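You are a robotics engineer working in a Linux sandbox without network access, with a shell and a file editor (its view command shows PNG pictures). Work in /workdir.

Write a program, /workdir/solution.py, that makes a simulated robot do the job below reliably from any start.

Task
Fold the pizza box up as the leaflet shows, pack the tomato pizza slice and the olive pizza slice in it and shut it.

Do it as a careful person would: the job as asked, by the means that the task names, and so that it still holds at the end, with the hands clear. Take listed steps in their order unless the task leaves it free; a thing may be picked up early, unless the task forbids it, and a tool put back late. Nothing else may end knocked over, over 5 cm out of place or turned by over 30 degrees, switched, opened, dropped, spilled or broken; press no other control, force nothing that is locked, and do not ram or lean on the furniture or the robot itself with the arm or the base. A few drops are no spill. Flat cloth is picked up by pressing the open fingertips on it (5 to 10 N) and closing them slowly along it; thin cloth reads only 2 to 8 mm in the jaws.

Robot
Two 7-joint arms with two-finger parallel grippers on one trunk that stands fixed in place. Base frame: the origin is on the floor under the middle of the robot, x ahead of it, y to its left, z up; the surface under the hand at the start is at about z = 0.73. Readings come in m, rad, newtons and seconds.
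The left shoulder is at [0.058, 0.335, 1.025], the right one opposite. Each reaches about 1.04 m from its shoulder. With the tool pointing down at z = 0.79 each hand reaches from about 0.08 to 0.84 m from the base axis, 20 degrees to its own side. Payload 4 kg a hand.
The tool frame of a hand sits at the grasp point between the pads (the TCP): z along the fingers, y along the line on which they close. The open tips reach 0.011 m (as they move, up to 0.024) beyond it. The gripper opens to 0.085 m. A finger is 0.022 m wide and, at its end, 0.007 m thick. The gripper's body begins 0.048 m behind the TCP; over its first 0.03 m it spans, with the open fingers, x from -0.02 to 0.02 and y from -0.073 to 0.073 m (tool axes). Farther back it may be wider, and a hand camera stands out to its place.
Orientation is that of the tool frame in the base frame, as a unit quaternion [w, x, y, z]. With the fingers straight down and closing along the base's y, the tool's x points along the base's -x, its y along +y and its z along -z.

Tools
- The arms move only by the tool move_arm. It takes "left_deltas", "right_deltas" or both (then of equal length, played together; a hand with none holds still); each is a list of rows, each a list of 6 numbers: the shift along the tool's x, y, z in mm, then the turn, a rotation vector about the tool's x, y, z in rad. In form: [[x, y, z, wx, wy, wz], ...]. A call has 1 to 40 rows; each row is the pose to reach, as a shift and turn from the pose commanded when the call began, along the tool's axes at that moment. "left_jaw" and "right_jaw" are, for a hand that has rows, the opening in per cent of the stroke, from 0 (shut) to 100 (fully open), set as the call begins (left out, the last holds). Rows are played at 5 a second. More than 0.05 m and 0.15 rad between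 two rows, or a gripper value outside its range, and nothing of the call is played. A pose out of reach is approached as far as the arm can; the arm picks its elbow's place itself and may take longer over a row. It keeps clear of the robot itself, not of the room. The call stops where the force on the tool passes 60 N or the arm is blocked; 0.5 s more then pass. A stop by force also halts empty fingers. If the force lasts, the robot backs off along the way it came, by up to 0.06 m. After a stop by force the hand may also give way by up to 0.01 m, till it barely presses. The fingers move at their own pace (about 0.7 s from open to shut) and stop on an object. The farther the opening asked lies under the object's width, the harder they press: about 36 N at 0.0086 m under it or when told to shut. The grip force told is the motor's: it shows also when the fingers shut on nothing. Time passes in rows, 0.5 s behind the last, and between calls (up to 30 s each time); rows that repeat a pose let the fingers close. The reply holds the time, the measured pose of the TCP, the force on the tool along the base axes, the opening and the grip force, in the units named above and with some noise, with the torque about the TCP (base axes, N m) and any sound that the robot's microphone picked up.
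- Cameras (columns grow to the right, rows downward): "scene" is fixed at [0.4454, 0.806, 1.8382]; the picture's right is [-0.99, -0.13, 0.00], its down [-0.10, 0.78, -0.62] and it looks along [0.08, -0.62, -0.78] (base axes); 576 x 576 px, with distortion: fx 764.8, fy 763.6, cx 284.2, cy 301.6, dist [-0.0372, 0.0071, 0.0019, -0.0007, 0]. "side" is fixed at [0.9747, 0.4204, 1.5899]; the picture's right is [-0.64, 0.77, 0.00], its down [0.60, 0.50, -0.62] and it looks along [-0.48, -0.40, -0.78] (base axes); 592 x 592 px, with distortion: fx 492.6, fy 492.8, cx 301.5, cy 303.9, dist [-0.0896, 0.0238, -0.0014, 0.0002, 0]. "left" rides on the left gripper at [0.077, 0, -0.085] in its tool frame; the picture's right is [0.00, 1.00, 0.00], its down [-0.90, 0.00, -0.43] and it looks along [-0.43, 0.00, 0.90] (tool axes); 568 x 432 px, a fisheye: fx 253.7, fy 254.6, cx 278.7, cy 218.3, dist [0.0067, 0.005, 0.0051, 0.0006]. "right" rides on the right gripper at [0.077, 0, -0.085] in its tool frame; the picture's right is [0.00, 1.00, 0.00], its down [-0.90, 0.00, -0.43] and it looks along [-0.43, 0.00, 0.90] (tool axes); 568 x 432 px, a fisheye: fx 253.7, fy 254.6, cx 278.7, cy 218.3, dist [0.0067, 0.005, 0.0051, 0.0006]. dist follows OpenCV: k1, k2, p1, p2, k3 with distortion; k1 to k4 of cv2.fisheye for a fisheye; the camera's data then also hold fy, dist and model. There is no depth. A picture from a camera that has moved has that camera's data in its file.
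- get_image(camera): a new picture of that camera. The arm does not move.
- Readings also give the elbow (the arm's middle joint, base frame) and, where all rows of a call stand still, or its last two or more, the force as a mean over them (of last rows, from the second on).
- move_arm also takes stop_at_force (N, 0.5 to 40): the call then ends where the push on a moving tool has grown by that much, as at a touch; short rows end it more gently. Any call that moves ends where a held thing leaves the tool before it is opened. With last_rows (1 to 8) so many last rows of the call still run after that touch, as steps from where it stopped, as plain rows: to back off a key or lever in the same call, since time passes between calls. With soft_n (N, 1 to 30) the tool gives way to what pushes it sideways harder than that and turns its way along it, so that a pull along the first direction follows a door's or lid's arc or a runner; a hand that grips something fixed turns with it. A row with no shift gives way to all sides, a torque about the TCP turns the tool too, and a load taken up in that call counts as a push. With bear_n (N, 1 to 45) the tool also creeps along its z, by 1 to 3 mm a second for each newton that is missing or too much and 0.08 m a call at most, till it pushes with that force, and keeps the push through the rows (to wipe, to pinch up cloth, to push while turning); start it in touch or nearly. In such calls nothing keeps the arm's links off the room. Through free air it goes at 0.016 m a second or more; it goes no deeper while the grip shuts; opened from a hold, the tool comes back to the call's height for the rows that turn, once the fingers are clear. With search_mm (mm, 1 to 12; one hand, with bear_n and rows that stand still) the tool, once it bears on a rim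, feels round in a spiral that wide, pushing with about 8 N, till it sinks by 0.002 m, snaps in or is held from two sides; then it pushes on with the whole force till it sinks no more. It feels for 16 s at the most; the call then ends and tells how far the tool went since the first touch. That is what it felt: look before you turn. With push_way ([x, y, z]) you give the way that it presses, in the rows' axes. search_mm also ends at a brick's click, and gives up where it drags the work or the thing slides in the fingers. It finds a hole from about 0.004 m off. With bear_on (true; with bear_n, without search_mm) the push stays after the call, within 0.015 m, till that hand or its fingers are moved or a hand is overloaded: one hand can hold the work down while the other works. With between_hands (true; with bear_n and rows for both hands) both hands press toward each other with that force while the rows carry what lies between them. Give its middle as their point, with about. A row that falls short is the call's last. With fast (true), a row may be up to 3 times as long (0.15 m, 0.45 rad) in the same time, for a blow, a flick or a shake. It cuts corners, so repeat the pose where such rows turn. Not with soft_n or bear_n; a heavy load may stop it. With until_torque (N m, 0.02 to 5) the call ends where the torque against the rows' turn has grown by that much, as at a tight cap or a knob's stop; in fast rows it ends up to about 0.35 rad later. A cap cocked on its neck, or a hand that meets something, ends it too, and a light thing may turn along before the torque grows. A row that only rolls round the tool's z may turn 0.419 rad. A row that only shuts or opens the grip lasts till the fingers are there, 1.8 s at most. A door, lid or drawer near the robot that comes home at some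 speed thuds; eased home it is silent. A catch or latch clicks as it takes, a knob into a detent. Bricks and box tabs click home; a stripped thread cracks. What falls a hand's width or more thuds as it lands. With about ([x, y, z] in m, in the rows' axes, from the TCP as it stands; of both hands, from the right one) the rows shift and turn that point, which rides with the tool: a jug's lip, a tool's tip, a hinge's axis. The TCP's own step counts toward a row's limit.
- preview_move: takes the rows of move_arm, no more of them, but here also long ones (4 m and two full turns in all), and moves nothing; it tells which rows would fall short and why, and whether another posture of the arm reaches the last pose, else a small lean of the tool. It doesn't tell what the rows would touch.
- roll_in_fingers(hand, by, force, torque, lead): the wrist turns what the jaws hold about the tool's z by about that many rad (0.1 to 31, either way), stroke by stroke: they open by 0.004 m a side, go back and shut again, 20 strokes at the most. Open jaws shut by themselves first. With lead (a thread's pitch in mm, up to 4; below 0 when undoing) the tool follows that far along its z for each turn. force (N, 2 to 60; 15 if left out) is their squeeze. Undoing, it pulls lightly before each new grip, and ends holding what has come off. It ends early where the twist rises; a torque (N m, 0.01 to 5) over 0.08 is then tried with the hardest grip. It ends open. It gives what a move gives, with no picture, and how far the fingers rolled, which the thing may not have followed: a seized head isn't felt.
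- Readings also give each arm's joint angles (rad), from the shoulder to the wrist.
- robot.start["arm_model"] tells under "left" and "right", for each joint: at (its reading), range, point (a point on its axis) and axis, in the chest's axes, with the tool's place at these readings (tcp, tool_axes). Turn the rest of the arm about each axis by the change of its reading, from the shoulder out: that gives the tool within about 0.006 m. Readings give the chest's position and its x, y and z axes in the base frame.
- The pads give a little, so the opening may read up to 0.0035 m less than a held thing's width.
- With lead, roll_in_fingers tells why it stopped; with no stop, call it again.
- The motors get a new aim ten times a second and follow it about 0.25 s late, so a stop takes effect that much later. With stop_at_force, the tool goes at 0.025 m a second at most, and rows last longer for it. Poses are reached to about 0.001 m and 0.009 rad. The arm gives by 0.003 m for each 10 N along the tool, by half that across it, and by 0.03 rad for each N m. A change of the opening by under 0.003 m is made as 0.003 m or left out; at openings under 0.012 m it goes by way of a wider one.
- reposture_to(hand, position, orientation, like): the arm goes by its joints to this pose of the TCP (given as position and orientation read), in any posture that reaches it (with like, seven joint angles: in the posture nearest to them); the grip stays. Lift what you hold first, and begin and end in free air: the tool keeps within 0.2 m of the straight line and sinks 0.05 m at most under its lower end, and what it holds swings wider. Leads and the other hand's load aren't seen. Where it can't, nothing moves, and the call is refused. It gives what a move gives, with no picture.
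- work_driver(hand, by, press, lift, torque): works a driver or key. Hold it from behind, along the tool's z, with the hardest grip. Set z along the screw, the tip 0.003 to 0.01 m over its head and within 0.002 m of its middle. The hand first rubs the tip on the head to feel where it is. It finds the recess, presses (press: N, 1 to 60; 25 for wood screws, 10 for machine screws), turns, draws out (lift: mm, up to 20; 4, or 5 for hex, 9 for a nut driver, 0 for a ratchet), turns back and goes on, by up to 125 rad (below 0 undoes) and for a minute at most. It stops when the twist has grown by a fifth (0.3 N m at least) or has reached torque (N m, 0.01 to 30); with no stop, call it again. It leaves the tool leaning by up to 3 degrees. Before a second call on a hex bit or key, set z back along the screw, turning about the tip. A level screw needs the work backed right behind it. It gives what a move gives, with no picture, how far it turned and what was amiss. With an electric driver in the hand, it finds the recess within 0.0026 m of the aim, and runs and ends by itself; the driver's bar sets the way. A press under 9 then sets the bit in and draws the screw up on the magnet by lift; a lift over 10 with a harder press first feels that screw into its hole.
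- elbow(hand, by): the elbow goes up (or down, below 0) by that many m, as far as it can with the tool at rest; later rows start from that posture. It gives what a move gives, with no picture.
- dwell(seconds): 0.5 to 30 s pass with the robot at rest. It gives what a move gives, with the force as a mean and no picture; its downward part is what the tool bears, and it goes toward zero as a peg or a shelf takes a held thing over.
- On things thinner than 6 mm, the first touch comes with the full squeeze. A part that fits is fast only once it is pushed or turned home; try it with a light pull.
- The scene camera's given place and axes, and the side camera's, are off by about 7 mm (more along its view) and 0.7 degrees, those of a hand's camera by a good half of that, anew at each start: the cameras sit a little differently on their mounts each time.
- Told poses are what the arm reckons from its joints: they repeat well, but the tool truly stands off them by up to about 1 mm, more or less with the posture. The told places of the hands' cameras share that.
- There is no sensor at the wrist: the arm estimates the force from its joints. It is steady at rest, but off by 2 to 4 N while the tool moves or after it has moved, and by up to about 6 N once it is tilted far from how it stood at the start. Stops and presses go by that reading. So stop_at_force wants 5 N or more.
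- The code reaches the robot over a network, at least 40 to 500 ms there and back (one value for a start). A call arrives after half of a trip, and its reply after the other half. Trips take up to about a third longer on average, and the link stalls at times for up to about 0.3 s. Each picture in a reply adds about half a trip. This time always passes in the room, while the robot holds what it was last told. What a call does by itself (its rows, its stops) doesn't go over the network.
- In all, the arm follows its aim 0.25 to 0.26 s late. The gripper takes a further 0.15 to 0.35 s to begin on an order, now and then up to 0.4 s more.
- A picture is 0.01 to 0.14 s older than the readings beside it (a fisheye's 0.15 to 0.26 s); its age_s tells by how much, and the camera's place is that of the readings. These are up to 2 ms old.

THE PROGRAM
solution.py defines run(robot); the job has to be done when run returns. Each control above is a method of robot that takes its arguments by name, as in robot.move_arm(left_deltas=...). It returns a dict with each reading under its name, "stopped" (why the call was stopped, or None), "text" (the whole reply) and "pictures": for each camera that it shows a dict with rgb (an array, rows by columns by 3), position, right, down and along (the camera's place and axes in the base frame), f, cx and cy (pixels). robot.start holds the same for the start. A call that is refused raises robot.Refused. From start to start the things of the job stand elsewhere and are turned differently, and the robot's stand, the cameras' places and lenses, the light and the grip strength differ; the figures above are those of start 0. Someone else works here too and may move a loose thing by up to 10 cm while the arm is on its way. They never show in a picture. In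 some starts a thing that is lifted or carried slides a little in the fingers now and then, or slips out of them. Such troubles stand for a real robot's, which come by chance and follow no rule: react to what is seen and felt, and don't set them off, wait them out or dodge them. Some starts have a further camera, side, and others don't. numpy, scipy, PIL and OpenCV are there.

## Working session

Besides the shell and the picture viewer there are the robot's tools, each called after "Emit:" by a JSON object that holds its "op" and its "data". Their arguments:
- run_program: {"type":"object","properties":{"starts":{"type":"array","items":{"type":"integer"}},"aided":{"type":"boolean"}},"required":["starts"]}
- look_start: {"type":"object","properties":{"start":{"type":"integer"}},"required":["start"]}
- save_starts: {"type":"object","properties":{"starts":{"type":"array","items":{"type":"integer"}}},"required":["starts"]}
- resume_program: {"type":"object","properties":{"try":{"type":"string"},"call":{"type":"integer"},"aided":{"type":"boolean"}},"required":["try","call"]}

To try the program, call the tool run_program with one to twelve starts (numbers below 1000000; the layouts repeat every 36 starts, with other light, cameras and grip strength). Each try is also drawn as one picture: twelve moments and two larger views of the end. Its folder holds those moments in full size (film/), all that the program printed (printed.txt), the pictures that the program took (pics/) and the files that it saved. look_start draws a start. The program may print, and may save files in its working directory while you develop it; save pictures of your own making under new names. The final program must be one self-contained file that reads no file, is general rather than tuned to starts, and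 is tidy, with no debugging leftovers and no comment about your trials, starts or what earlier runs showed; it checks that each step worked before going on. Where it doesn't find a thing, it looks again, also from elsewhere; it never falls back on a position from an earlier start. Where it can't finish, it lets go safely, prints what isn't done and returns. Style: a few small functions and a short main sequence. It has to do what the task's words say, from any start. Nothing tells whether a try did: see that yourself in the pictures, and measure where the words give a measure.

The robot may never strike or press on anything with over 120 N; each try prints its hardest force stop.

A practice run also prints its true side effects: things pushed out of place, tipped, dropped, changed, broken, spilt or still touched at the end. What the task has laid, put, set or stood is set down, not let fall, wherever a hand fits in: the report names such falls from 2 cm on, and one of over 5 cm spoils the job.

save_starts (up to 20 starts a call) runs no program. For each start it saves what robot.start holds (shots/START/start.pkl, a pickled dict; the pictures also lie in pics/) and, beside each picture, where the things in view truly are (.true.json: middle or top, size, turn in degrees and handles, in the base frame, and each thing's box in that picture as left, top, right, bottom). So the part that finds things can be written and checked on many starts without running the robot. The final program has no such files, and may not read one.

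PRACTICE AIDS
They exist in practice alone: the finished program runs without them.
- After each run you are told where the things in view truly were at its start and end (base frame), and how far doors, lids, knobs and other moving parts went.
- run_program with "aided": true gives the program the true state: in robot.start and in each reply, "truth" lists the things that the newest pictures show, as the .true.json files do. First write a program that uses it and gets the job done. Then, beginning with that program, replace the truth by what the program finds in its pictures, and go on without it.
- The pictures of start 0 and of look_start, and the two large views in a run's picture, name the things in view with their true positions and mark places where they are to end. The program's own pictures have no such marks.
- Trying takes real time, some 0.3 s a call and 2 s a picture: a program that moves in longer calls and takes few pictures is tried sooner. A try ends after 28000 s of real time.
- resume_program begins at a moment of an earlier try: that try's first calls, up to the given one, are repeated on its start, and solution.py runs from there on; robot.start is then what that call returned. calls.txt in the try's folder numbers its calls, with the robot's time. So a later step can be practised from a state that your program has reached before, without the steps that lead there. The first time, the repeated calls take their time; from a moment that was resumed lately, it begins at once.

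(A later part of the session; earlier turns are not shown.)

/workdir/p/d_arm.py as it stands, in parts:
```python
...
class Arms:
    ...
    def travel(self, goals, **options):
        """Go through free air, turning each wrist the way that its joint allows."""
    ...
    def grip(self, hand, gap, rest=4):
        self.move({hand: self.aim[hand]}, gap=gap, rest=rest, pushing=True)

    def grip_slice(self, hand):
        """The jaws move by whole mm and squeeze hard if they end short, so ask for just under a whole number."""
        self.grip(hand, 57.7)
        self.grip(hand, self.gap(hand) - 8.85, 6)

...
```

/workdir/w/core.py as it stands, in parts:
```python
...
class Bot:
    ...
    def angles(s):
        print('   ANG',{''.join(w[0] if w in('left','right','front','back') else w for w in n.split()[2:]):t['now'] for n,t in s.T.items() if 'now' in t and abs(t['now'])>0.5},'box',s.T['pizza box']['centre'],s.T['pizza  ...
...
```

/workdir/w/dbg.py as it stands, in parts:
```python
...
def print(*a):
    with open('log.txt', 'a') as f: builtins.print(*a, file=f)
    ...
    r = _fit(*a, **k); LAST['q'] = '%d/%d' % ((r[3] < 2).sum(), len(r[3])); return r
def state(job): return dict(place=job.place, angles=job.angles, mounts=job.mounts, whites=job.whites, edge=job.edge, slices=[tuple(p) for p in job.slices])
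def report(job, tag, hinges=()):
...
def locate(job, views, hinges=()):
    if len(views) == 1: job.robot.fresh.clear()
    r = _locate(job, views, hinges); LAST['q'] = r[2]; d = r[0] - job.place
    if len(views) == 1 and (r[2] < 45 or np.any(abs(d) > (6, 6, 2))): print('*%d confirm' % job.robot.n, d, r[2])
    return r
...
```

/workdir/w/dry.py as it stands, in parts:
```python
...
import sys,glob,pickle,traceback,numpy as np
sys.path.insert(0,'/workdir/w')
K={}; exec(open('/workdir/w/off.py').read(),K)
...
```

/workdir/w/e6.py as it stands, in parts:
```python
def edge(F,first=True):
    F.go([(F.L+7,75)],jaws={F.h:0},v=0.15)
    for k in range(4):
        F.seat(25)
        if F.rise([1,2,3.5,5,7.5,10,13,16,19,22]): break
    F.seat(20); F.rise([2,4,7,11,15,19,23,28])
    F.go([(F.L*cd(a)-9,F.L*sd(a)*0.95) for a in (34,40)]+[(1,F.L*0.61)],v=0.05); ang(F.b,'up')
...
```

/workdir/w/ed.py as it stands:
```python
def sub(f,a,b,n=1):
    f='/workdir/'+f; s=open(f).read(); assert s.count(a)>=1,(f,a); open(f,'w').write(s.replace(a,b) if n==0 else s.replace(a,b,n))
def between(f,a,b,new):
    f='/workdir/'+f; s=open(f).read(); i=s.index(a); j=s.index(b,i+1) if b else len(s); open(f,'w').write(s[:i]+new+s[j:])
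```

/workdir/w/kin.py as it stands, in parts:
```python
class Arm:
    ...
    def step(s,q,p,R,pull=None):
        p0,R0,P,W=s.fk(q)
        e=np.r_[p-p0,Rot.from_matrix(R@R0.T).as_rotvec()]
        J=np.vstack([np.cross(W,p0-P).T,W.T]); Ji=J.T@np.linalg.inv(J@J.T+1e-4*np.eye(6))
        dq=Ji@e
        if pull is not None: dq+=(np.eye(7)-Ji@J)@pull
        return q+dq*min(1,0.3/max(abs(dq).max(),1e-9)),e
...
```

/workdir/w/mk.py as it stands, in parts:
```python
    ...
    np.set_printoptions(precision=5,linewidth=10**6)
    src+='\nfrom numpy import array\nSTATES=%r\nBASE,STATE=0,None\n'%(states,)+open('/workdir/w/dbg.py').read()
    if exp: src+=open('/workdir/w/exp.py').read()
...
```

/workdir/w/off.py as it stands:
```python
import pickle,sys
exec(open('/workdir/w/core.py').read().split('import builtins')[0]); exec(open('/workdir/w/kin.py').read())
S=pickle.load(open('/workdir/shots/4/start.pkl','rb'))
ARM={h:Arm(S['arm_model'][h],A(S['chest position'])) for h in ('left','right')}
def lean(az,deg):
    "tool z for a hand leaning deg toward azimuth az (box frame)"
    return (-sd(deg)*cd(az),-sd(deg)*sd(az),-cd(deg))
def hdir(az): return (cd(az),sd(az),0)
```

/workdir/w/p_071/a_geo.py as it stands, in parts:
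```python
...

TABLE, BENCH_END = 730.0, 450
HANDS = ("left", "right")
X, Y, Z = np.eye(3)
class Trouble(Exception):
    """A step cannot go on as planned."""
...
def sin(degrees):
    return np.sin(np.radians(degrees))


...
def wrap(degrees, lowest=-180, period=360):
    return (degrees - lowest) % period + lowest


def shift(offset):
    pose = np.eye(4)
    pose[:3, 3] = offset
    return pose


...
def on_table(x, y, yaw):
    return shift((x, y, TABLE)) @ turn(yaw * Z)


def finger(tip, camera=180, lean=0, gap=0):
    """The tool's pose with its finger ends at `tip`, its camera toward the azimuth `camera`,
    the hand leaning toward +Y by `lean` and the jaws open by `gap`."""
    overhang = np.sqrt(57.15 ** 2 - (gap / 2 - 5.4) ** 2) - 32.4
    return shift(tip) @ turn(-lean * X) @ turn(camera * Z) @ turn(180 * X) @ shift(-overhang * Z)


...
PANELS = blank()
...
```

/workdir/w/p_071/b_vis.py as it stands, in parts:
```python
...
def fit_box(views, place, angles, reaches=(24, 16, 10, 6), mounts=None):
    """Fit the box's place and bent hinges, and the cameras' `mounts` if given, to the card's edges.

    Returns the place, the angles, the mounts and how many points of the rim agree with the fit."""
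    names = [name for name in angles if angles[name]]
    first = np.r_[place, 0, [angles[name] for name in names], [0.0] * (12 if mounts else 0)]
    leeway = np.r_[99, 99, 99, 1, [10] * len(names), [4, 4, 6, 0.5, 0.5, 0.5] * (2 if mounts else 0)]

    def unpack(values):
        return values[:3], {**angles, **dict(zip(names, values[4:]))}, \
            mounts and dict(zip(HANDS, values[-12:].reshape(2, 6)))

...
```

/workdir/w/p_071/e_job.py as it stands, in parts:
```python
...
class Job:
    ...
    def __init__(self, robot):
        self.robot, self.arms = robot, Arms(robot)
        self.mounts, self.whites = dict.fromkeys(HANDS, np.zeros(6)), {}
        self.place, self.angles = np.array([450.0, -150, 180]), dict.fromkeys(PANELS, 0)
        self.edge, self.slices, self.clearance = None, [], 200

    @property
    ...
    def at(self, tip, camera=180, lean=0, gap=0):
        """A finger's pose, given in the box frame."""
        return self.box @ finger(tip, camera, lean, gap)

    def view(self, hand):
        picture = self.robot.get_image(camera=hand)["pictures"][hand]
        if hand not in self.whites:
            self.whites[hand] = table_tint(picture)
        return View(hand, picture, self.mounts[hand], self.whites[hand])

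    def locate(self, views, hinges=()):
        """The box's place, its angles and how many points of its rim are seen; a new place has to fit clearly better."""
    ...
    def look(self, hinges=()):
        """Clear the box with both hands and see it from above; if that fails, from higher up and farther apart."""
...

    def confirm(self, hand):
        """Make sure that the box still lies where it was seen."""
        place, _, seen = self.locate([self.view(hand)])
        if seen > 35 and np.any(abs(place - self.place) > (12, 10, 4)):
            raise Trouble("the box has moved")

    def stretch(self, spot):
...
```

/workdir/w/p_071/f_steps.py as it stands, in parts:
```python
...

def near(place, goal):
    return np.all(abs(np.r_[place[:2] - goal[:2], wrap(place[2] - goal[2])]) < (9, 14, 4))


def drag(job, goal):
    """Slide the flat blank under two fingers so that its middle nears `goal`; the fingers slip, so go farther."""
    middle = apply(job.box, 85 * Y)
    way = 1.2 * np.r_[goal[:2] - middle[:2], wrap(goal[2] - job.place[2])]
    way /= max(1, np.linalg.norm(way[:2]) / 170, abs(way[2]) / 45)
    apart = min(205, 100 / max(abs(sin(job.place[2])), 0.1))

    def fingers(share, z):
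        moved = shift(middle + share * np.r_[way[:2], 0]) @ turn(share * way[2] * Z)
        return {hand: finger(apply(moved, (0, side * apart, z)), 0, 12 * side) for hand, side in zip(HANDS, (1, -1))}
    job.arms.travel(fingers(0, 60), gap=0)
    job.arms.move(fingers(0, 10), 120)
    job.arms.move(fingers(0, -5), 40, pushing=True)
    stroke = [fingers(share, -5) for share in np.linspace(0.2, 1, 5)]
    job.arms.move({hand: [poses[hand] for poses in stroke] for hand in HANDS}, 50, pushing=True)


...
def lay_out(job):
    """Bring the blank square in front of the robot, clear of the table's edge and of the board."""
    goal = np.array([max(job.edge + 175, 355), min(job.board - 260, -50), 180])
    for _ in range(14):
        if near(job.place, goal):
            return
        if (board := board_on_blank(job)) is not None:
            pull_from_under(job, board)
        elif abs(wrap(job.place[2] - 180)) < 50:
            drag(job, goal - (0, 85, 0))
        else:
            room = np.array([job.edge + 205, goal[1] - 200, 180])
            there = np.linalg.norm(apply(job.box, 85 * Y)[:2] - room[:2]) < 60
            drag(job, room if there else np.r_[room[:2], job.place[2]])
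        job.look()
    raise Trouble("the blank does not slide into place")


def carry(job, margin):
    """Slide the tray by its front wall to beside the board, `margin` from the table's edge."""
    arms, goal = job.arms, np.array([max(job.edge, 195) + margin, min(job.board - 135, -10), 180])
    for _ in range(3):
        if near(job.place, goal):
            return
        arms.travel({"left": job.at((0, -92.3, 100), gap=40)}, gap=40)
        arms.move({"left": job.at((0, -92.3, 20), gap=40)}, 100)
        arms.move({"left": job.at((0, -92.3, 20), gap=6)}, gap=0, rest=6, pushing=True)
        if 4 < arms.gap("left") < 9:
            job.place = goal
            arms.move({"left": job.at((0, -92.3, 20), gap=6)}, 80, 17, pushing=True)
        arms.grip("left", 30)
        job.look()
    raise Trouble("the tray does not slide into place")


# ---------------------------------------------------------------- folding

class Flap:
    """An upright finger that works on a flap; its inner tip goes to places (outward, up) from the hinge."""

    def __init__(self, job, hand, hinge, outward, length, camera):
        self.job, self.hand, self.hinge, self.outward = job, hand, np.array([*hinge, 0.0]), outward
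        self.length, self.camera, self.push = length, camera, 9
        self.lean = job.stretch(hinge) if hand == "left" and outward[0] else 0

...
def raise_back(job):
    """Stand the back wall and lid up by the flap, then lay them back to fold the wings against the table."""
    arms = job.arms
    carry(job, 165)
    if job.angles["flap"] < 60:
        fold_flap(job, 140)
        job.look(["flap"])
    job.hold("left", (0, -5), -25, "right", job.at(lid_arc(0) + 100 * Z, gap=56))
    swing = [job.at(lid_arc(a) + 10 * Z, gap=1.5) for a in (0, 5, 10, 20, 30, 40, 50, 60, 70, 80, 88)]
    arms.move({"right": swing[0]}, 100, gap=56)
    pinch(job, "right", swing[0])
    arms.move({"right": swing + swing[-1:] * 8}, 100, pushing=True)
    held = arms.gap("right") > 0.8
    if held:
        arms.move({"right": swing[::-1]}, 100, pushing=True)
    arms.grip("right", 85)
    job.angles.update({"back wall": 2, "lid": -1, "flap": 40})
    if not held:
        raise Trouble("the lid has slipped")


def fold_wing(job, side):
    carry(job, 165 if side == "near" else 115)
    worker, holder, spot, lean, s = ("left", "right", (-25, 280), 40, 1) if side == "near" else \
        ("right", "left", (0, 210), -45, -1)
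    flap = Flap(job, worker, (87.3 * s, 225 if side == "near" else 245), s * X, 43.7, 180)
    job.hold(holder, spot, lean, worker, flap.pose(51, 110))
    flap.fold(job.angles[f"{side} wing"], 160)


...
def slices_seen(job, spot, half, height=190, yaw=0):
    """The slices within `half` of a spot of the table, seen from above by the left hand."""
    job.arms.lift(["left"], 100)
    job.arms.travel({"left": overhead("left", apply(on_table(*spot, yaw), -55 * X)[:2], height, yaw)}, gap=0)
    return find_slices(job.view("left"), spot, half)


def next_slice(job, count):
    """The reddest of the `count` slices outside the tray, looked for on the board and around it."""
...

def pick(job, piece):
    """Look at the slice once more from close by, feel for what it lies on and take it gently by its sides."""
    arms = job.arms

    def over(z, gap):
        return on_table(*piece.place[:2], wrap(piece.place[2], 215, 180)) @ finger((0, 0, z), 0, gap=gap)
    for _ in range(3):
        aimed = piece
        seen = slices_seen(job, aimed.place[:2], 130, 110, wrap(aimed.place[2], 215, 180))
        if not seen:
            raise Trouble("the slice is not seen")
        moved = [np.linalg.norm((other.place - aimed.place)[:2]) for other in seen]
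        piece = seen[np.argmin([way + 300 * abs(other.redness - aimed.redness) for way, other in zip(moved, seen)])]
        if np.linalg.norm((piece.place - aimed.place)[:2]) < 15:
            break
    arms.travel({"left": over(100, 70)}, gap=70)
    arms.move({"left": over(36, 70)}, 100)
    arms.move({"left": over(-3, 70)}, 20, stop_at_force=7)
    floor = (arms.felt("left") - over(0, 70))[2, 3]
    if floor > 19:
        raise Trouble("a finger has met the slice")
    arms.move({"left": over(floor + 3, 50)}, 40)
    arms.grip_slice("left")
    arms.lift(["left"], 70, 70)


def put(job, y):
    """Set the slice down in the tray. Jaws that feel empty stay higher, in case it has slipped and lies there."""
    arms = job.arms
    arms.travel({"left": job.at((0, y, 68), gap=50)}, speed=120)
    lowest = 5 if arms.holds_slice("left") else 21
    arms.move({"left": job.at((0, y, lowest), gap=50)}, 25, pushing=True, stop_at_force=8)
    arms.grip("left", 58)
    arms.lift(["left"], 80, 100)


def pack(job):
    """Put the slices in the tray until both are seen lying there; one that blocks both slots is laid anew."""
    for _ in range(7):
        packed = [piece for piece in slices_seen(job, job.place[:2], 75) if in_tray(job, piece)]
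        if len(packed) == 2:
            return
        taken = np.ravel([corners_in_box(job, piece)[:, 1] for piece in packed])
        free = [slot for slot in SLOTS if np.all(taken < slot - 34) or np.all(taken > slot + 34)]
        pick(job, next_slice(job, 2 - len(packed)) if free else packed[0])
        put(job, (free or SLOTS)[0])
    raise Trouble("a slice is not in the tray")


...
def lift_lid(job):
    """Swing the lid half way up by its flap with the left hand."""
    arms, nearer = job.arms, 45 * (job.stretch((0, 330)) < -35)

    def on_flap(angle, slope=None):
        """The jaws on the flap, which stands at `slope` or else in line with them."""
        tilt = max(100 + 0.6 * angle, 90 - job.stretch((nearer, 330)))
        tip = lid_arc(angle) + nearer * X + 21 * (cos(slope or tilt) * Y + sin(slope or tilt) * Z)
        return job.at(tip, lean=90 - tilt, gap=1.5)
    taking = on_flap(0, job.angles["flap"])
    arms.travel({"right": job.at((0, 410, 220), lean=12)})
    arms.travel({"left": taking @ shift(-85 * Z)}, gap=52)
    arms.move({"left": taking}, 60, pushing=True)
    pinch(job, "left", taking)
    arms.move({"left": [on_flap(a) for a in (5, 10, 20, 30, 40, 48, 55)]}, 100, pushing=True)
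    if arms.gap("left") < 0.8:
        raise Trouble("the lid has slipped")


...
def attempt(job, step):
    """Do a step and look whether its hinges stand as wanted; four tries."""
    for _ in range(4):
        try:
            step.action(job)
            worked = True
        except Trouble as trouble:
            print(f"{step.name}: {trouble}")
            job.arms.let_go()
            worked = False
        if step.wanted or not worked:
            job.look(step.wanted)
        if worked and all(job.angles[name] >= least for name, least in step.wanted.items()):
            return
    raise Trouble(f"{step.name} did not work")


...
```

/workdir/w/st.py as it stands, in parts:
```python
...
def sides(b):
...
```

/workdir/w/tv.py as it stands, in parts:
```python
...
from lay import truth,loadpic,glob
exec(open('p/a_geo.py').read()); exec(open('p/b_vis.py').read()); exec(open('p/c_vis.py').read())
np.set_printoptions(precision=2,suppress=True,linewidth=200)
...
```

View /workdir/runs/071_start155/film.png

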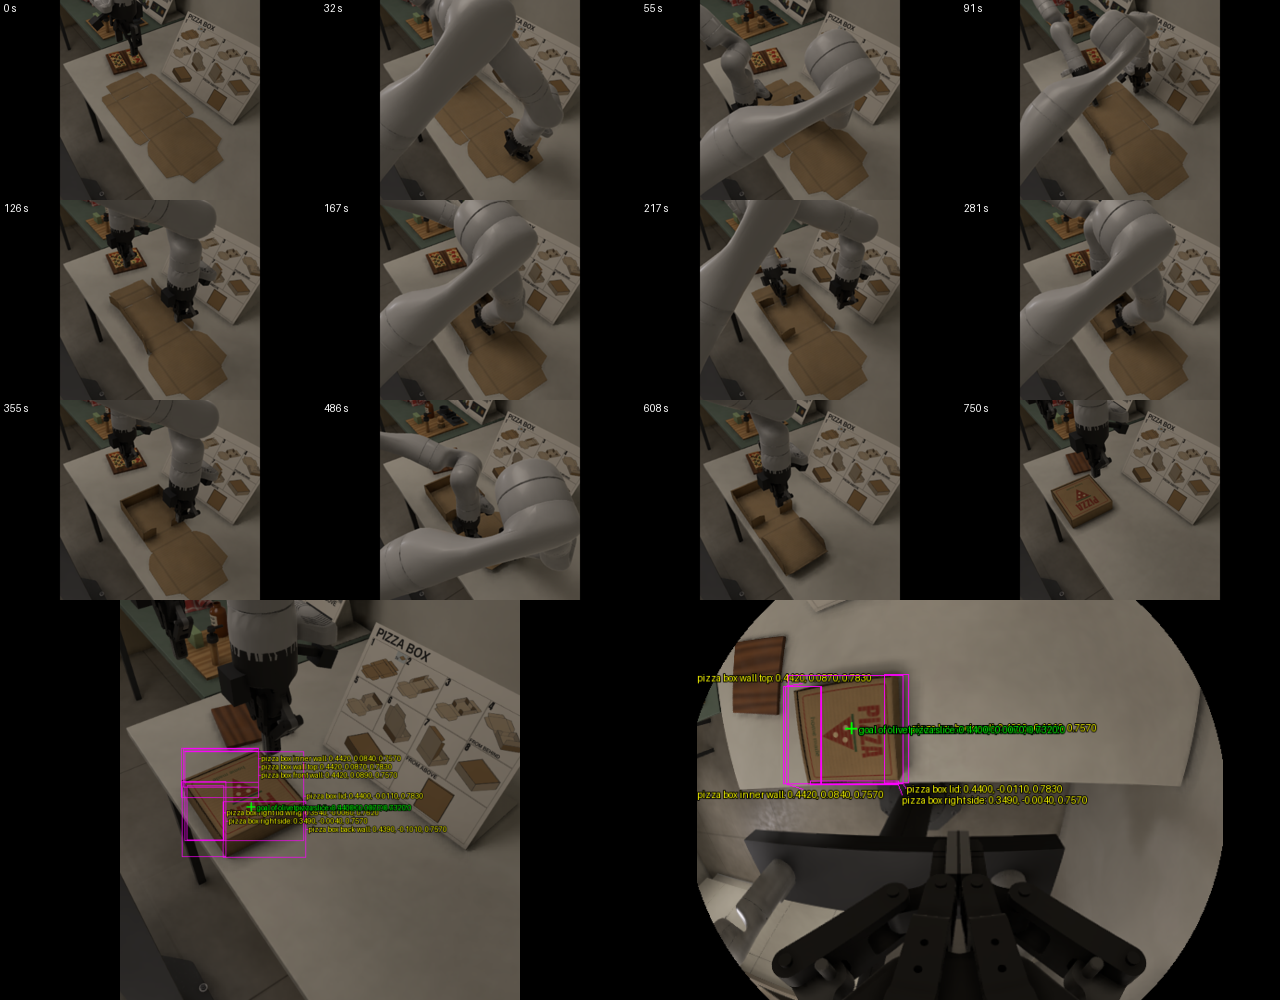

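```bash
cd /workdir; cat > w/e1.py <<'EOF'
import sys; sys.path.insert(0,'/workdir/w')
from ed import *
sub('p/d_arm.py','self.grip(hand, 57.7)','self.grip(hand, 58)')
sub('p/b_vis.py','Returns the place, the angles, the mounts and how many points of the rim agree with the fit.','Returns the place, the angles, the mounts and by how much each edge point misses the fit.')
sub('p/a_geo.py','''TABLE, BENCH_END = 730.0, 450
''','''TABLE = 730.0
IN_FRONT, BENCH_END = np.array([450.0, -150, 180]), 450  # where the search for things is centred, and ends in y
''')
sub('p/e_job.py','''        self.place, self.angles = np.array([450.0, -150, 180]), dict.fromkeys(PANELS, 0)
        self.edge, self.slices, self.clearance = None, [], 200
''','''        self.place, self.goal, self.angles = IN_FRONT, None, dict.fromkeys(PANELS, 0)
        self.edge, self.slices, self.clearance = None, [], 200
''')
sub('p/e_job.py','''    def confirm(self, hand):
        """Make sure that the box still lies where it was seen."""
        place, _, seen = self.locate([self.view(hand)])
        if seen > 35 and np.any(abs(place - self.place) > (12, 10, 4)):
            raise Trouble("the box has moved")
''','''    def finds_moved(self, hand):
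        """Whether this hand sees the box away from its known place, which is then renewed."""
        place, _, seen = self.locate([self.view(hand)])
        moved = seen > 35 and np.any(abs(place - self.place) > (12, 10, 4))
        self.place = place if moved else self.place
        return moved

    def confirm(self, hand):
        if self.finds_moved(hand):
            raise Trouble("the box has moved")
''')
f='p/f_steps.py'
sub(f,'''def near(place, goal):
    return np.all(abs(np.r_[place[:2] - goal[:2], wrap(place[2] - goal[2])]) < (9, 14, 4))
''','''def in_place(job, slack=1):
    off = job.place - job.goal
    return np.all(abs(np.r_[off[:2], wrap(off[2])]) / slack < (9, 14, 4))
''')
sub(f,'''    goal = np.array([max(job.edge + 175, 355), min(job.board - 260, -50), 180])
    for _ in range(14):
        if near(job.place, goal):
''','''    job.goal = np.array([max(job.edge + 175, 355), min(job.board - 260, -50), 180])
    for _ in range(14):
        if in_place(job):
''')
sub(f,'drag(job, goal - (0, 85, 0))','drag(job, job.goal - (0, 85, 0))')
sub(f,'room = np.array([job.edge + 205, goal[1] - 200, 180])','room = np.array([job.edge + 205, job.goal[1] - 200, 180])')
between(f,'def carry(job, margin):','        arms.travel({"left": job.at((0, -92.3, 100)','''def beside_board(job, margin):
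    """The tray's place next to the board, `margin` from the table's edge."""
    return np.array([max(job.edge, 195) + margin, min(job.board - 135, -10), 180])


def carry(job, goal):
    """Slide the tray by its front wall."""
    arms, job.goal = job.arms, goal
    for _ in range(3):
        if in_place(job):
            return
''')
sub(f,'''    raise Trouble("the tray does not slide into place")
''','''    raise Trouble("the tray does not slide into place")


def bring_back(job):
    """Slide the box back to its place if it has been moved far."""
    if job.goal is None or in_place(job, 3):
        return
    if job.angles["front wall"] < 20:
        lay_out(job)
    elif job.angles["front wall"] >= 80 and job.angles["back wall"] < 25:
        carry(job, job.goal)
''')
sub(f,'    carry(job, 165)\n','    carry(job, beside_board(job, 165))\n')
sub(f,'carry(job, 165 if side == "near" else 115)','carry(job, beside_board(job, 165 if side == "near" else 115))')
between(f,'def pick(job, piece):','    arms.travel({"left": over(100, 70)}','''def along(piece):
    """The slice's direction, of its two, that the left wrist turns to."""
    return wrap(piece.place[2], 215, 180)


def apart(piece, other):
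    return np.linalg.norm((piece.place - other.place)[:2])


def seen_closely(job, piece):
    """The slice as seen from close by; the hand follows it if it has been moved."""
    for _ in range(3):
        aimed, seen = piece, slices_seen(job, piece.place[:2], 130, 110, along(piece))
        if not seen:
            raise Trouble("the slice is not seen")
        piece = min(seen, key=lambda other: apart(other, aimed) + 300 * abs(other.redness - aimed.redness))
        if apart(piece, aimed) < 15:
            break
    return piece


def pick(job, piece):
    """Feel for what the slice lies on and take it gently by its sides."""
    arms = job.arms

    def over(z, gap):
        return on_table(*piece.place[:2], along(piece)) @ finger((0, 0, z), 0, gap=gap)
''')
sub(f,'''    arms.travel({"left": job.at((0, y, 68), gap=50)}, speed=120)
''','''    for _ in range(3):
        arms.travel({"left": job.at((0, y, 68), gap=50)}, speed=120)
        if not job.finds_moved("right"):
            break
''')
sub(f,'pick(job, next_slice(job, 2 - len(packed)) if free else packed[0])','pick(job, seen_closely(job, next_slice(job, 2 - len(packed)) if free else packed[0]))')
sub(f,'''    arms.travel({"left": taking @ shift(-85 * Z)}, gap=52)
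''','''    arms.travel({"left": taking @ shift(-85 * Z)}, gap=52)
    job.confirm("right")
''')
sub(f,'''        try:
            step.action(job)
''','''        try:
            bring_back(job)
            step.action(job)
''')
sub(f,'''        if step.wanted or not worked:
            job.look(step.wanted)
''','''        job.look(step.wanted)
''')
sub(f,'apart = min(205, 100 / max(abs(sin(job.place[2])), 0.1))','spread = min(205, 100 / max(abs(sin(job.place[2])), 0.1))')
sub(f,'(0, side * apart, z)','(0, side * spread, z)')
sub('w/dbg.py','def state(job): return dict(place=job.place,','def state(job): return dict(goal=job.goal, place=job.place,')
sub('w/dbg.py',"if len(views) == 1 and (r[2] < 45 or np.any(abs(d) > (6, 6, 2))): print('*%d confirm' % job.robot.n, d, r[2])","if len(views) == 1: print('%s%d confirm' % ('*' if r[2] < 45 or np.any(abs(d) > (6, 6, 2)) else '-', job.robot.n), d, r[2])")
EOF
python3 w/e1.py && python3 w/mk.py && grep -n 'near(' p/*.py; grep -n 'apart' p/*.py | cut -c1-140; awk 'length>120' p/*.py; cat w/dry.py | head -40
```

```text
p/b_vis.py:12:    counts, apart = np.convolve(counts, [1, 2, 3, 2, 1], "same"), round(CARD_TINT / 0.02)
p/b_vis.py:13:    return bins[np.argmax(counts[:-apart] * counts[apart:].astype(float))] + 0.01
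p/e_job.py:51:        """Clear the box with both hands and see it from above; if that fails, from higher up and farther apart."""
p/f_steps.py:336:def apart(piece, other):
p/f_steps.py:346:        piece = min(seen, key=lambda other: apart(other, aimed) + 300 * abs(other.redness - aimed.redness))
p/f_steps.py:347:        if apart(piece, aimed) < 15:
        """The box's place, its angles and how many points of its rim are seen; a new place has to fit clearly better."""
        return self.job.at(self.hinge + (out + 11) * self.outward + (up - 7 * sin(self.lean)) * Z, self.camera, self.lean)
"""dry.py layouts...: play the program against a kinematic stand-in: python errors, reach, hand-to-hand room"""
import sys,glob,pickle,traceback,numpy as np
sys.path.insert(0,'/workdir/w')
K={}; exec(open('/workdir/w/off.py').read(),K)
from lay import truth
G={}; exec(compile(''.join(open(f).read() for f in sorted(glob.glob('/workdir/p/*.py'))),'prog','exec'),G)
globals().update({k:G[k] for k in 'shift turn Rotation HANDS apply on_table Slice'.split()})
class Fake:
    class Refused(Exception): pass
    def __init__(s,S):
        s.start=S; s.r=dict(S); s.r['text']=''; s.r['stopped']=None; s.t=0; s.n=0; s.worst={}; s.jaw={h:85 for h in HANDS}
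        s.P={h:G['Arms'](s).aim[h] for h in HANDS}
    def who(s): return '.'.join([f.name for f in traceback.extract_stack() if f.filename=='prog' and f.name not in('play','move','run','attempt')][:2])
    def out(s):
        for h in HANDS:
            s.r[h+'_position']=s.P[h][:3,3]/1000; s.r[h+'_orientation']=np.roll(Rotation.from_matrix(s.P[h][:3,:3]).as_quat(),1)
            w=s.jaw[h]; who=s.who()
            s.r[h+'_gripper_width']=(w or (6.5 if 'carry' in who or 'lock' in who else 1.5))/1000; s.r[h+'_grasp_force']=2
        s.r['text']='heard: click' ; s.n+=1
        return dict(s.r)
    def check(s,hs):
        who=s.who(); W=s.worst.setdefault(who,dict(gap=999,miss=0,lim=9,ymin=9,xmax=0))
        pl=lambda h:(s.P[h][:3,3]/1000,s.P[h][:3,:3])
        if np.linalg.norm(s.P['left'][:3,3]-s.P['right'][:3,3])<330: W['gap']=min(W['gap'],K['gap'](pl('left'),int(s.jaw['left']),pl('right'),int(s.jaw['right'])))
        for h in hs:
            best=None
            for q3 in (0,-0.5,0.5,-1,1):
                q,e,m=K['ARM'][h].ik(*pl(h),q3)
                if best is None or (e>0.002,-m)<(best[1]>0.002,-best[2]): best=(q,e,m)
                if e<0.002 and m>0.15: break
            W['miss']=max(W['miss'],best[1]*1000); W['lim']=min(W['lim'],best[2])
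            pts=K['hp'](pl(h),int(s.jaw[h])); low=pts[pts[:,2]<1.0]; W["ymin"]=min(W["ymin"],pts[:,1].min())
            if len(low): W['ymin']=min(W['ymin'],low[:,1].min()); W['xmax']=max(W['xmax'],low[:,0].max())
    def move_arm(s,**k):
        hs=[h for h in HANDS if h+'_deltas' in k]; P0=dict(s.P); n=len(k[hs[0]+'_deltas']); assert 1<=n<=40
        for h in hs:
            if h+'_jaw' in k: assert 0<=k[h+'_jaw']<=100; s.jaw[h]=k[h+'_jaw']*0.85
        for i in range(n):
            for h in hs:
                d=np.array(k[h+'_deltas'][i]); new=P0[h]@shift(d[:3])@turn(np.degrees(d[3:])); st=np.linalg.inv(s.P[h])@new
```

```bash
cd /workdir; cat > w/e1.py <<'EOF'
import sys; sys.path.insert(0,'/workdir/w')
from ed import *
sub('p/e_job.py','''"""The box's place, its angles and how many points of its rim are seen; a new place has to fit clearly better."""''','''"""The box's place, its angles and how many points of its rim are seen; a new place has to fit much better."""''')
sub('p/f_steps.py','''        return self.job.at(self.hinge + (out + 11) * self.outward + (up - 7 * sin(self.lean)) * Z, self.camera, self.lean)
''','''        tip = self.hinge + (out + 11) * self.outward + (up - 7 * sin(self.lean)) * Z
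        return self.job.at(tip, self.camera, self.lean)
''')
EOF
python3 w/e1.py && python3 w/mk.py; awk 'length>120' p/*.py; sed -n 40,80p w/dry.py | cut -c1-220; timeout 500 python3 w/dry.py 13 2>&1 | tail -8 | cut -c1-200
```

```text
                d=np.array(k[h+'_deltas'][i]); new=P0[h]@shift(d[:3])@turn(np.degrees(d[3:])); st=np.linalg.inv(s.P[h])@new
                assert np.linalg.norm(st[:3,3])<=50 and np.radians(np.linalg.norm(G['turn_of'](st)))<=0.15,s.who()
                s.P[h]=new
            if GEO and (i==n-1 or i%4==3): s.check(hs)
        s.t+=n/5+0.7
        return s.out()
    def dwell(s,seconds): s.t+=seconds; return s.out()
    def reposture_to(s,hand,position,orientation,like=None):
        s.P[hand]=shift(np.array(position)*1000); s.P[hand][:3,:3]=Rotation.from_quat(np.roll(orientation,-1)).as_matrix(); return s.out()
GEO='q' not in sys.argv
_go=G['Flap'].go
G['Flap'].go=lambda s,*a,**k:(_go(s,*a,**k),9)[1]
for lay in [int(a) for a in sys.argv[1:] if a!='q']:
    T=truth(lay); S=pickle.load(open(f'/workdir/shots/{lay}/start.pkl','rb')); rb=Fake(S); st={'packed':0}
    pc=lambda t,r:Slice(np.r_[np.array(t['centre'][:2])*1000,t['yaw']],r)
    def survey(job):
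        b=T['pizza box']; job.place=np.r_[np.array(b['centre'][:2])*1000,b['yaw']%360]
        job.edge=T['bottle pump']['centre'][0]*1000-325 if 'bottle pump' in T else {27:276,0:326,5:326,12:326,6:326,24:226,18:326,30:276}.get(lay,226)
        job.slices=[pc(T['tomato pizza slice'],1.5),pc(T['olive pizza slice'],1.2)]; st['job']=job
        for h,y in zip(HANDS,(130,-250)): job.arms.reposture(h,G['finger']((400,y,1050),0),[0]*7)
    def see(job,hands,hinges=(),**k):
        for n in hinges: job.angles[n]=90
    def wrap_(name,after):
        f=ORIG.setdefault(name,G[name]) 
        def g(job,*a,**k): f(job,*a,**k); after(job,*a,**k)
        G[name]=g
    ORIG=globals().setdefault('ORIG',{})
    def dragged(job,goal):
        m=np.r_[apply(job.box,(0,85,0))[:2],job.place[2]]; w=goal-m; w[2]=G['wrap'](w[2]); m=m+w/max(1,np.linalg.norm(w[:2])/140,abs(w[2])/35)
        job.place=np.r_[apply(on_table(*m),(0,-85,0))[:2],m[2]]
    def pulled(job,b): job.place=job.place-(0,110,0)
    def putted(job,*a): st['packed']+=1
    wrap_('drag',dragged); wrap_('pull_from_under',pulled); wrap_('put',putted)
    def find(view,mid,half=0,**k):
        job=st['job']; return [q for q in [Slice(np.r_[apply(job.box,(0,(51,-22)[i],0))[:2],0],p.redness) if i<st['packed'] else p for i,p in enumerate(job.slices)] if abs(q.place[:2]-mid).max()<half]
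    G['survey']=survey; G['Job'].see=see; G['Job'].confirm=lambda *a:0; G['Job'].view=lambda job,h:None; G['find_slices']=find
    G['run'](rb); print('layout',lay,'calls',rb.n,'t %.0f'%rb.t,'edge %.0f'%st['job'].edge,'board %.0f'%st['job'].board,st['job'].place.round())
    for who,W in rb.worst.items():
        if W['gap']<(10 if 'lock' in who else 15) or W['miss']>2 or W['lim']<0.04 or W['ymin']<-0.75 or W['xmax']>st['job'].edge/1000+0.43: print('   ',who,{k:round(float(v),2) for k,v in W.items()})
    def g(job,*a,**k): f(job,*a,**k); after(job,*a,**k)
                       ~^^^^^^^^^^^^
  File "prog", line 1013, in put
  File "prog", line 594, in finds_moved
  File "prog", line 558, in locate
  File "prog", line 213, in search_box
  File "prog", line 213, in <genexpr>
AttributeError: 'NoneType' object has no attribute 'evidence'
```

```bash
cd /workdir; sed -i "s/G\['Job'\].confirm=lambda \*a:0/G['Job'].finds_moved=lambda *a:0/" w/dry.py; timeout 500 python3 w/dry.py q 13 3 22 2>&1 | tail -8 | cut -c1-200
```

```text
layout 13 calls 262 t 607 edge 226 board 148 [341. -10. 180.]
layout 3 calls 262 t 607 edge 226 board 221 [341. -10. 180.]
layout 22 calls 268 t 616 edge 176 board 143 [310 -10 180]
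```

Emit:
{"op": "run_program", "data": {"starts": [157,159,160,164,167,169,170,173,175,177,179], "aided": true}}

```text
start 157: the program ran to its end; ended at 737 s after 341 calls; force stops 0; side effects: none; picture: runs/074_start157/film.png
truly, at the start (base frame, m): pizza box middle [0.372, -0.153, 0.731], turned -157.0 degrees; tomato pizza slice middle [0.421, 0.235, 0.75], turned 132.0 degrees; pizza box inside top [0.373, -0.155, 0.732], turned -157.0 degrees; olive pizza slice middle [0.483, 0.295, 0.75], turned 137.0 degrees; serving board middle [0.452, 0.265, 0.736], turned 44.0 degrees; pizza box leaflet middle [0.709, -0.192, 0.863], turned -90.0 degrees; pizza box left back ear middle [0.526, -0.219, 0.731], turned to 0.0 degrees (shut 90.0, open 0.0); pizza box left side middle [0.48, -0.108, 0.731], turned to 0.0 degrees (shut 90.0, open 0.0); pizza box back wall middle [0.419, -0.265, 0.731], turned to -0.0 degrees (shut 90.0, open 0.0); pizza box left lid wing middle [0.565, -0.335, 0.731], turned to 0.0 degrees (shut 90.0, open 0.0); pizza box lid middle [0.464, -0.373, 0.731], turned to 0.0 degrees (shut 90.0, open 0.0); bottle pump middle [0.551, 0.57, 0.796], turned 0.0 degrees; pizza box left front ear middle [0.433, 0.004, 0.731], turned to -0.0 degrees (shut 90.0, open 0.0); pizza box right back ear middle [0.311, -0.309, 0.731], turned to 0.0 degrees (shut 90.0, open 0.0); pizza box front wall middle [0.326, -0.042, 0.731], turned to -0.0 degrees (shut 90.0, open 0.0); pizza box right side middle [0.264, -0.198, 0.731], turned to 0.0 degrees (shut 90.0, open 0.0)
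truly, at the end (base frame, m): pizza box middle [0.343, -0.01, 0.731], turned 180.0 degrees; tomato pizza slice middle [0.344, -0.06, 0.74], turned -178.0 degrees; pizza box inside top [0.343, -0.011, 0.732], turned 180.0 degrees; olive pizza slice middle [0.344, 0.016, 0.74], turned 179.0 degrees; pizza box wall top middle [0.343, 0.083, 0.783], turned to 94.1 degrees (shut 90.0, open 0.0); pizza box lid middle [0.343, -0.015, 0.783], turned to 92.1 degrees (shut 90.0, open 0.0); pizza box lid flap middle [0.343, 0.076, 0.762], turned to 87.7 degrees (shut 90.0, open 0.0); pizza box front wall middle [0.343, 0.085, 0.757], turned to 89.5 degrees (shut 90.0, open 0.0); pizza box inner wall middle [0.343, 0.08, 0.757], turned to 85.1 degrees (shut 90.0, open 0.0); pizza box right front ear middle [0.282, 0.083, 0.756], turned to 89.6 degrees (shut 90.0, open 0.0); pizza box left front ear middle [0.405, 0.082, 0.757], turned to 89.6 degrees (shut 90.0, open 0.0); pizza box right lid wing middle [0.257, -0.011, 0.763], turned to 94.4 degrees (shut 90.0, open 0.0); pizza box back wall middle [0.343, -0.106, 0.757], turned to 87.7 degrees (shut 90.0, open 0.0); pizza box right side middle [0.252, -0.01, 0.757], turned to 90.6 degrees (shut 90.0, open 0.0); pizza box right back ear middle [0.28, -0.102, 0.756], turned to 89.5 degrees (shut 90.0, open 0.0); pizza box left lid wing middle [0.429, -0.012, 0.763], turned to 94.4 degrees (shut 90.0, open 0.0)
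truly, parts that move: pizza box left back ear turns from 90 (shut) to 0 (open) degrees: 0 at the start, -28.6 to 155.6 on the way, 89.5 at the end; pizza box left side turns from 90 (shut) to 0 (open) degrees: 0 at the start, 0 to 150.3 on the way, 90.3 at the end; pizza box back wall turns from 90 (shut) to 0 (open) degrees: -0 at the start, -3.6 to 90.5 on the way, 87.7 at the end; pizza box left lid wing turns from 90 (shut) to 0 (open) degrees: 0 at the start, 0 to 158.4 on the way, 94.4 at the end; pizza box lid turns from 90 (shut) to 0 (open) degrees: 0 at the start, -2.6 to 92.1 on the way, 92.1 at the end; pizza box left front ear turns from 90 (shut) to 0 (open) degrees: -0 at the start, -28.7 to 159 on the way, 89.6 at the end; pizza box right back ear turns from 90 (shut) to 0 (open) degrees: 0 at the start, -27.7 to 158.8 on the way, 89.5 at the end; pizza box front wall turns from 90 (shut) to 0 (open) degrees: -0 at the start, -0.1 to 90.6 on the way, 89.5 at the end

start 159: the program ran to its end; ended at 725 s after 343 calls; force stops 0; side effects: none; picture: runs/074_start159/film.png
truly, at the start (base frame, m): pizza box middle [0.495, -0.1, 0.731], turned 147.0 degrees; tomato pizza slice middle [0.465, 0.22, 0.75], turned -105.0 degrees; pizza box inside top [0.494, -0.101, 0.732], turned 147.0 degrees; olive pizza slice middle [0.381, 0.239, 0.75], turned -100.0 degrees; pizza box left back ear middle [0.528, -0.264, 0.731], turned to 0.0 degrees (shut 90.0, open 0.0); pizza box back wall middle [0.43, -0.201, 0.731], turned to -0.0 degrees (shut 90.0, open 0.0); pizza box left side middle [0.594, -0.163, 0.731], turned to -0.0 degrees (shut 90.0, open 0.0); serving board middle [0.423, 0.23, 0.736], turned 167.0 degrees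; pizza box left lid wing middle [0.455, -0.362, 0.731], turned to 0.0 degrees (shut 90.0, open 0.0); pizza box lid middle [0.366, -0.3, 0.731], turned to 0.0 degrees (shut 90.0, open 0.0); pizza box right back ear middle [0.332, -0.137, 0.731], turned to 0.0 degrees (shut 90.0, open 0.0); pizza box right side middle [0.397, -0.036, 0.731], turned to 0.0 degrees (shut 90.0, open 0.0); pizza box left front ear middle [0.659, -0.061, 0.731], turned to -0.0 degrees (shut 90.0, open 0.0); pizza box front wall middle [0.561, 0.002, 0.731], turned to -0.0 degrees (shut 90.0, open 0.0); pizza box right lid wing middle [0.273, -0.244, 0.731], turned to 0.0 degrees (shut 90.0, open 0.0); pizza box right front ear middle [0.463, 0.066, 0.731], turned to -0.0 degrees (shut 90.0, open 0.0)
truly, at the end (base frame, m): pizza box middle [0.393, -0.009, 0.731], turned 179.0 degrees; pizza box inside top [0.393, -0.01, 0.732], turned 179.0 degrees; pizza box wall top middle [0.394, 0.084, 0.783], turned to 94.1 degrees (shut 90.0, open 0.0); pizza box lid middle [0.393, -0.014, 0.781], turned to 93.3 degrees (shut 90.0, open 0.0); pizza box lid flap middle [0.394, 0.078, 0.758], turned to 86.6 degrees (shut 90.0, open 0.0); pizza box front wall middle [0.394, 0.086, 0.757], turned to 89.5 degrees (shut 90.0, open 0.0); pizza box inner wall middle [0.394, 0.081, 0.757], turned to 85.1 degrees (shut 90.0, open 0.0); pizza box right front ear middle [0.332, 0.084, 0.757], turned to 89.6 degrees (shut 90.0, open 0.0); pizza box left front ear middle [0.456, 0.083, 0.757], turned to 89.6 degrees (shut 90.0, open 0.0); pizza box back wall middle [0.392, -0.104, 0.757], turned to 87.8 degrees (shut 90.0, open 0.0); pizza box right lid wing middle [0.307, -0.01, 0.76], turned to 94.4 degrees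 (shut 90.0, open 0.0); pizza box right back ear middle [0.329, -0.1, 0.757], turned to 89.5 degrees (shut 90.0, open 0.0); pizza box right side middle [0.302, -0.008, 0.757], turned to 89.7 degrees (shut 90.0, open 0.0); pizza box left back ear middle [0.455, -0.102, 0.757], turned to 89.5 degrees (shut 90.0, open 0.0); pizza box left lid wing middle [0.479, -0.012, 0.76], turned to 94.7 degrees (shut 90.0, open 0.0); pizza box left side middle [0.484, -0.01, 0.757], turned to 89.7 degrees (shut 90.0, open 0.0)
truly, parts that move: pizza box left back ear turns from 90 (shut) to 0 (open) degrees: 0 at the start, -27.7 to 156.2 on the way, 89.5 at the end; pizza box back wall turns from 90 (shut) to 0 (open) degrees: -0 at the start, -3.4 to 90.5 on the way, 87.8 at the end; pizza box left side turns from 90 (shut) to 0 (open) degrees: -0 at the start, -0 to 149.7 on the way, 89.7 at the end; pizza box left lid wing turns from 90 (shut) to 0 (open) degrees: 0 at the start, -0.1 to 158.8 on the way, 94.7 at the end; pizza box lid turns from 90 (shut) to 0 (open) degrees: 0 at the start, -0.5 to 93.3 on the way, 93.3 at the end; pizza box right back ear turns from 90 (shut) to 0 (open) degrees: 0 at the start, -27.7 to 158.9 on the way, 89.5 at the end; pizza box right side turns from 90 (shut) to 0 (open) degrees: 0 at the start, 0 to 149.2 on the way, 89.7 at the end; pizza box left front ear turns from 90 (shut) to 0 (open) degrees: -0 at the start, -27.7 to 154.9 on the way, 89.6 at the end

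start 160: the program ran to its end; ended at 786 s after 343 calls; force stops 0; side effects: none; picture: runs/074_start160/film.png
truly, at the start (base frame, m): pizza box middle [0.449, -0.179, 0.731], turned 156.0 degrees; tomato pizza slice middle [0.443, 0.288, 0.75], turned -45.0 degrees; pizza box inside top [0.448, -0.18, 0.732], turned 156.0 degrees; olive pizza slice middle [0.384, 0.224, 0.75], turned -40.0 degrees; pizza box left side middle [0.556, -0.227, 0.731], turned to 0.0 degrees (shut 90.0, open 0.0); pizza box leaflet middle [0.746, -0.193, 0.863], turned -109.0 degrees; pizza box left front ear middle [0.605, -0.115, 0.731], turned to -0.0 degrees (shut 90.0, open 0.0); pizza box front wall middle [0.498, -0.069, 0.731], turned to -0.0 degrees (shut 90.0, open 0.0); pizza box left back ear middle [0.507, -0.336, 0.731], turned to 0.0 degrees (shut 90.0, open 0.0); pizza box back wall middle [0.4, -0.289, 0.731], turned to -0.0 degrees (shut 90.0, open 0.0); pizza box wall top middle [0.509, -0.043, 0.731], turned to -0.0 degrees (shut 90.0, open 0.0); pizza box inner wall middle [0.521, -0.017, 0.731], turned to -0.0 degrees (shut 90.0, open 0.0); pizza box right side middle [0.342, -0.132, 0.731], turned to 0.0 degrees (shut 90.0, open 0.0); serving board middle [0.414, 0.256, 0.736], turned -133.0 degrees; pizza box right front ear middle [0.391, -0.021, 0.731], turned to -0.0 degrees (shut 90.0, open 0.0); pizza box right back ear middle [0.294, -0.241, 0.731], turned to 0.0 degrees (shut 90.0, open 0.0)
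truly, at the end (base frame, m): pizza box middle [0.343, -0.008, 0.731], turned -180.0 degrees; tomato pizza slice middle [0.347, -0.062, 0.74], turned 0.0 degrees; pizza box inside top [0.343, -0.009, 0.732], turned -180.0 degrees; olive pizza slice middle [0.347, 0.015, 0.74], turned -1.0 degrees; pizza box wall top middle [0.343, 0.085, 0.783], turned to 93.6 degrees (shut 90.0, open 0.0); pizza box lid middle [0.343, -0.013, 0.783], turned to 92.2 degrees (shut 90.0, open 0.0); pizza box lid flap middle [0.343, 0.079, 0.761], turned to 87.7 degrees (shut 90.0, open 0.0); pizza box front wall middle [0.343, 0.087, 0.757], turned to 89.5 degrees (shut 90.0, open 0.0); pizza box inner wall middle [0.343, 0.082, 0.757], turned to 85.6 degrees (shut 90.0, open 0.0); pizza box right front ear middle [0.282, 0.085, 0.757], turned to 89.6 degrees (shut 90.0, open 0.0); pizza box left front ear middle [0.405, 0.085, 0.757], turned to 89.6 degrees (shut 90.0, open 0.0); pizza box right lid wing middle [0.257, -0.009, 0.762], turned to 93.5 degrees (shut 90.0, open 0.0); pizza box back wall middle [0.343, -0.103, 0.757], turned to 87.9 degrees (shut 90.0, open 0.0); pizza box right back ear middle [0.28, -0.098, 0.756], turned to 93.0 degrees (shut 90.0, open 0.0); pizza box right side middle [0.252, -0.008, 0.757], turned to 90.5 degrees (shut 90.0, open 0.0); pizza box left lid wing middle [0.429, -0.009, 0.762], turned to 94.6 degrees (shut 90.0, open 0.0)
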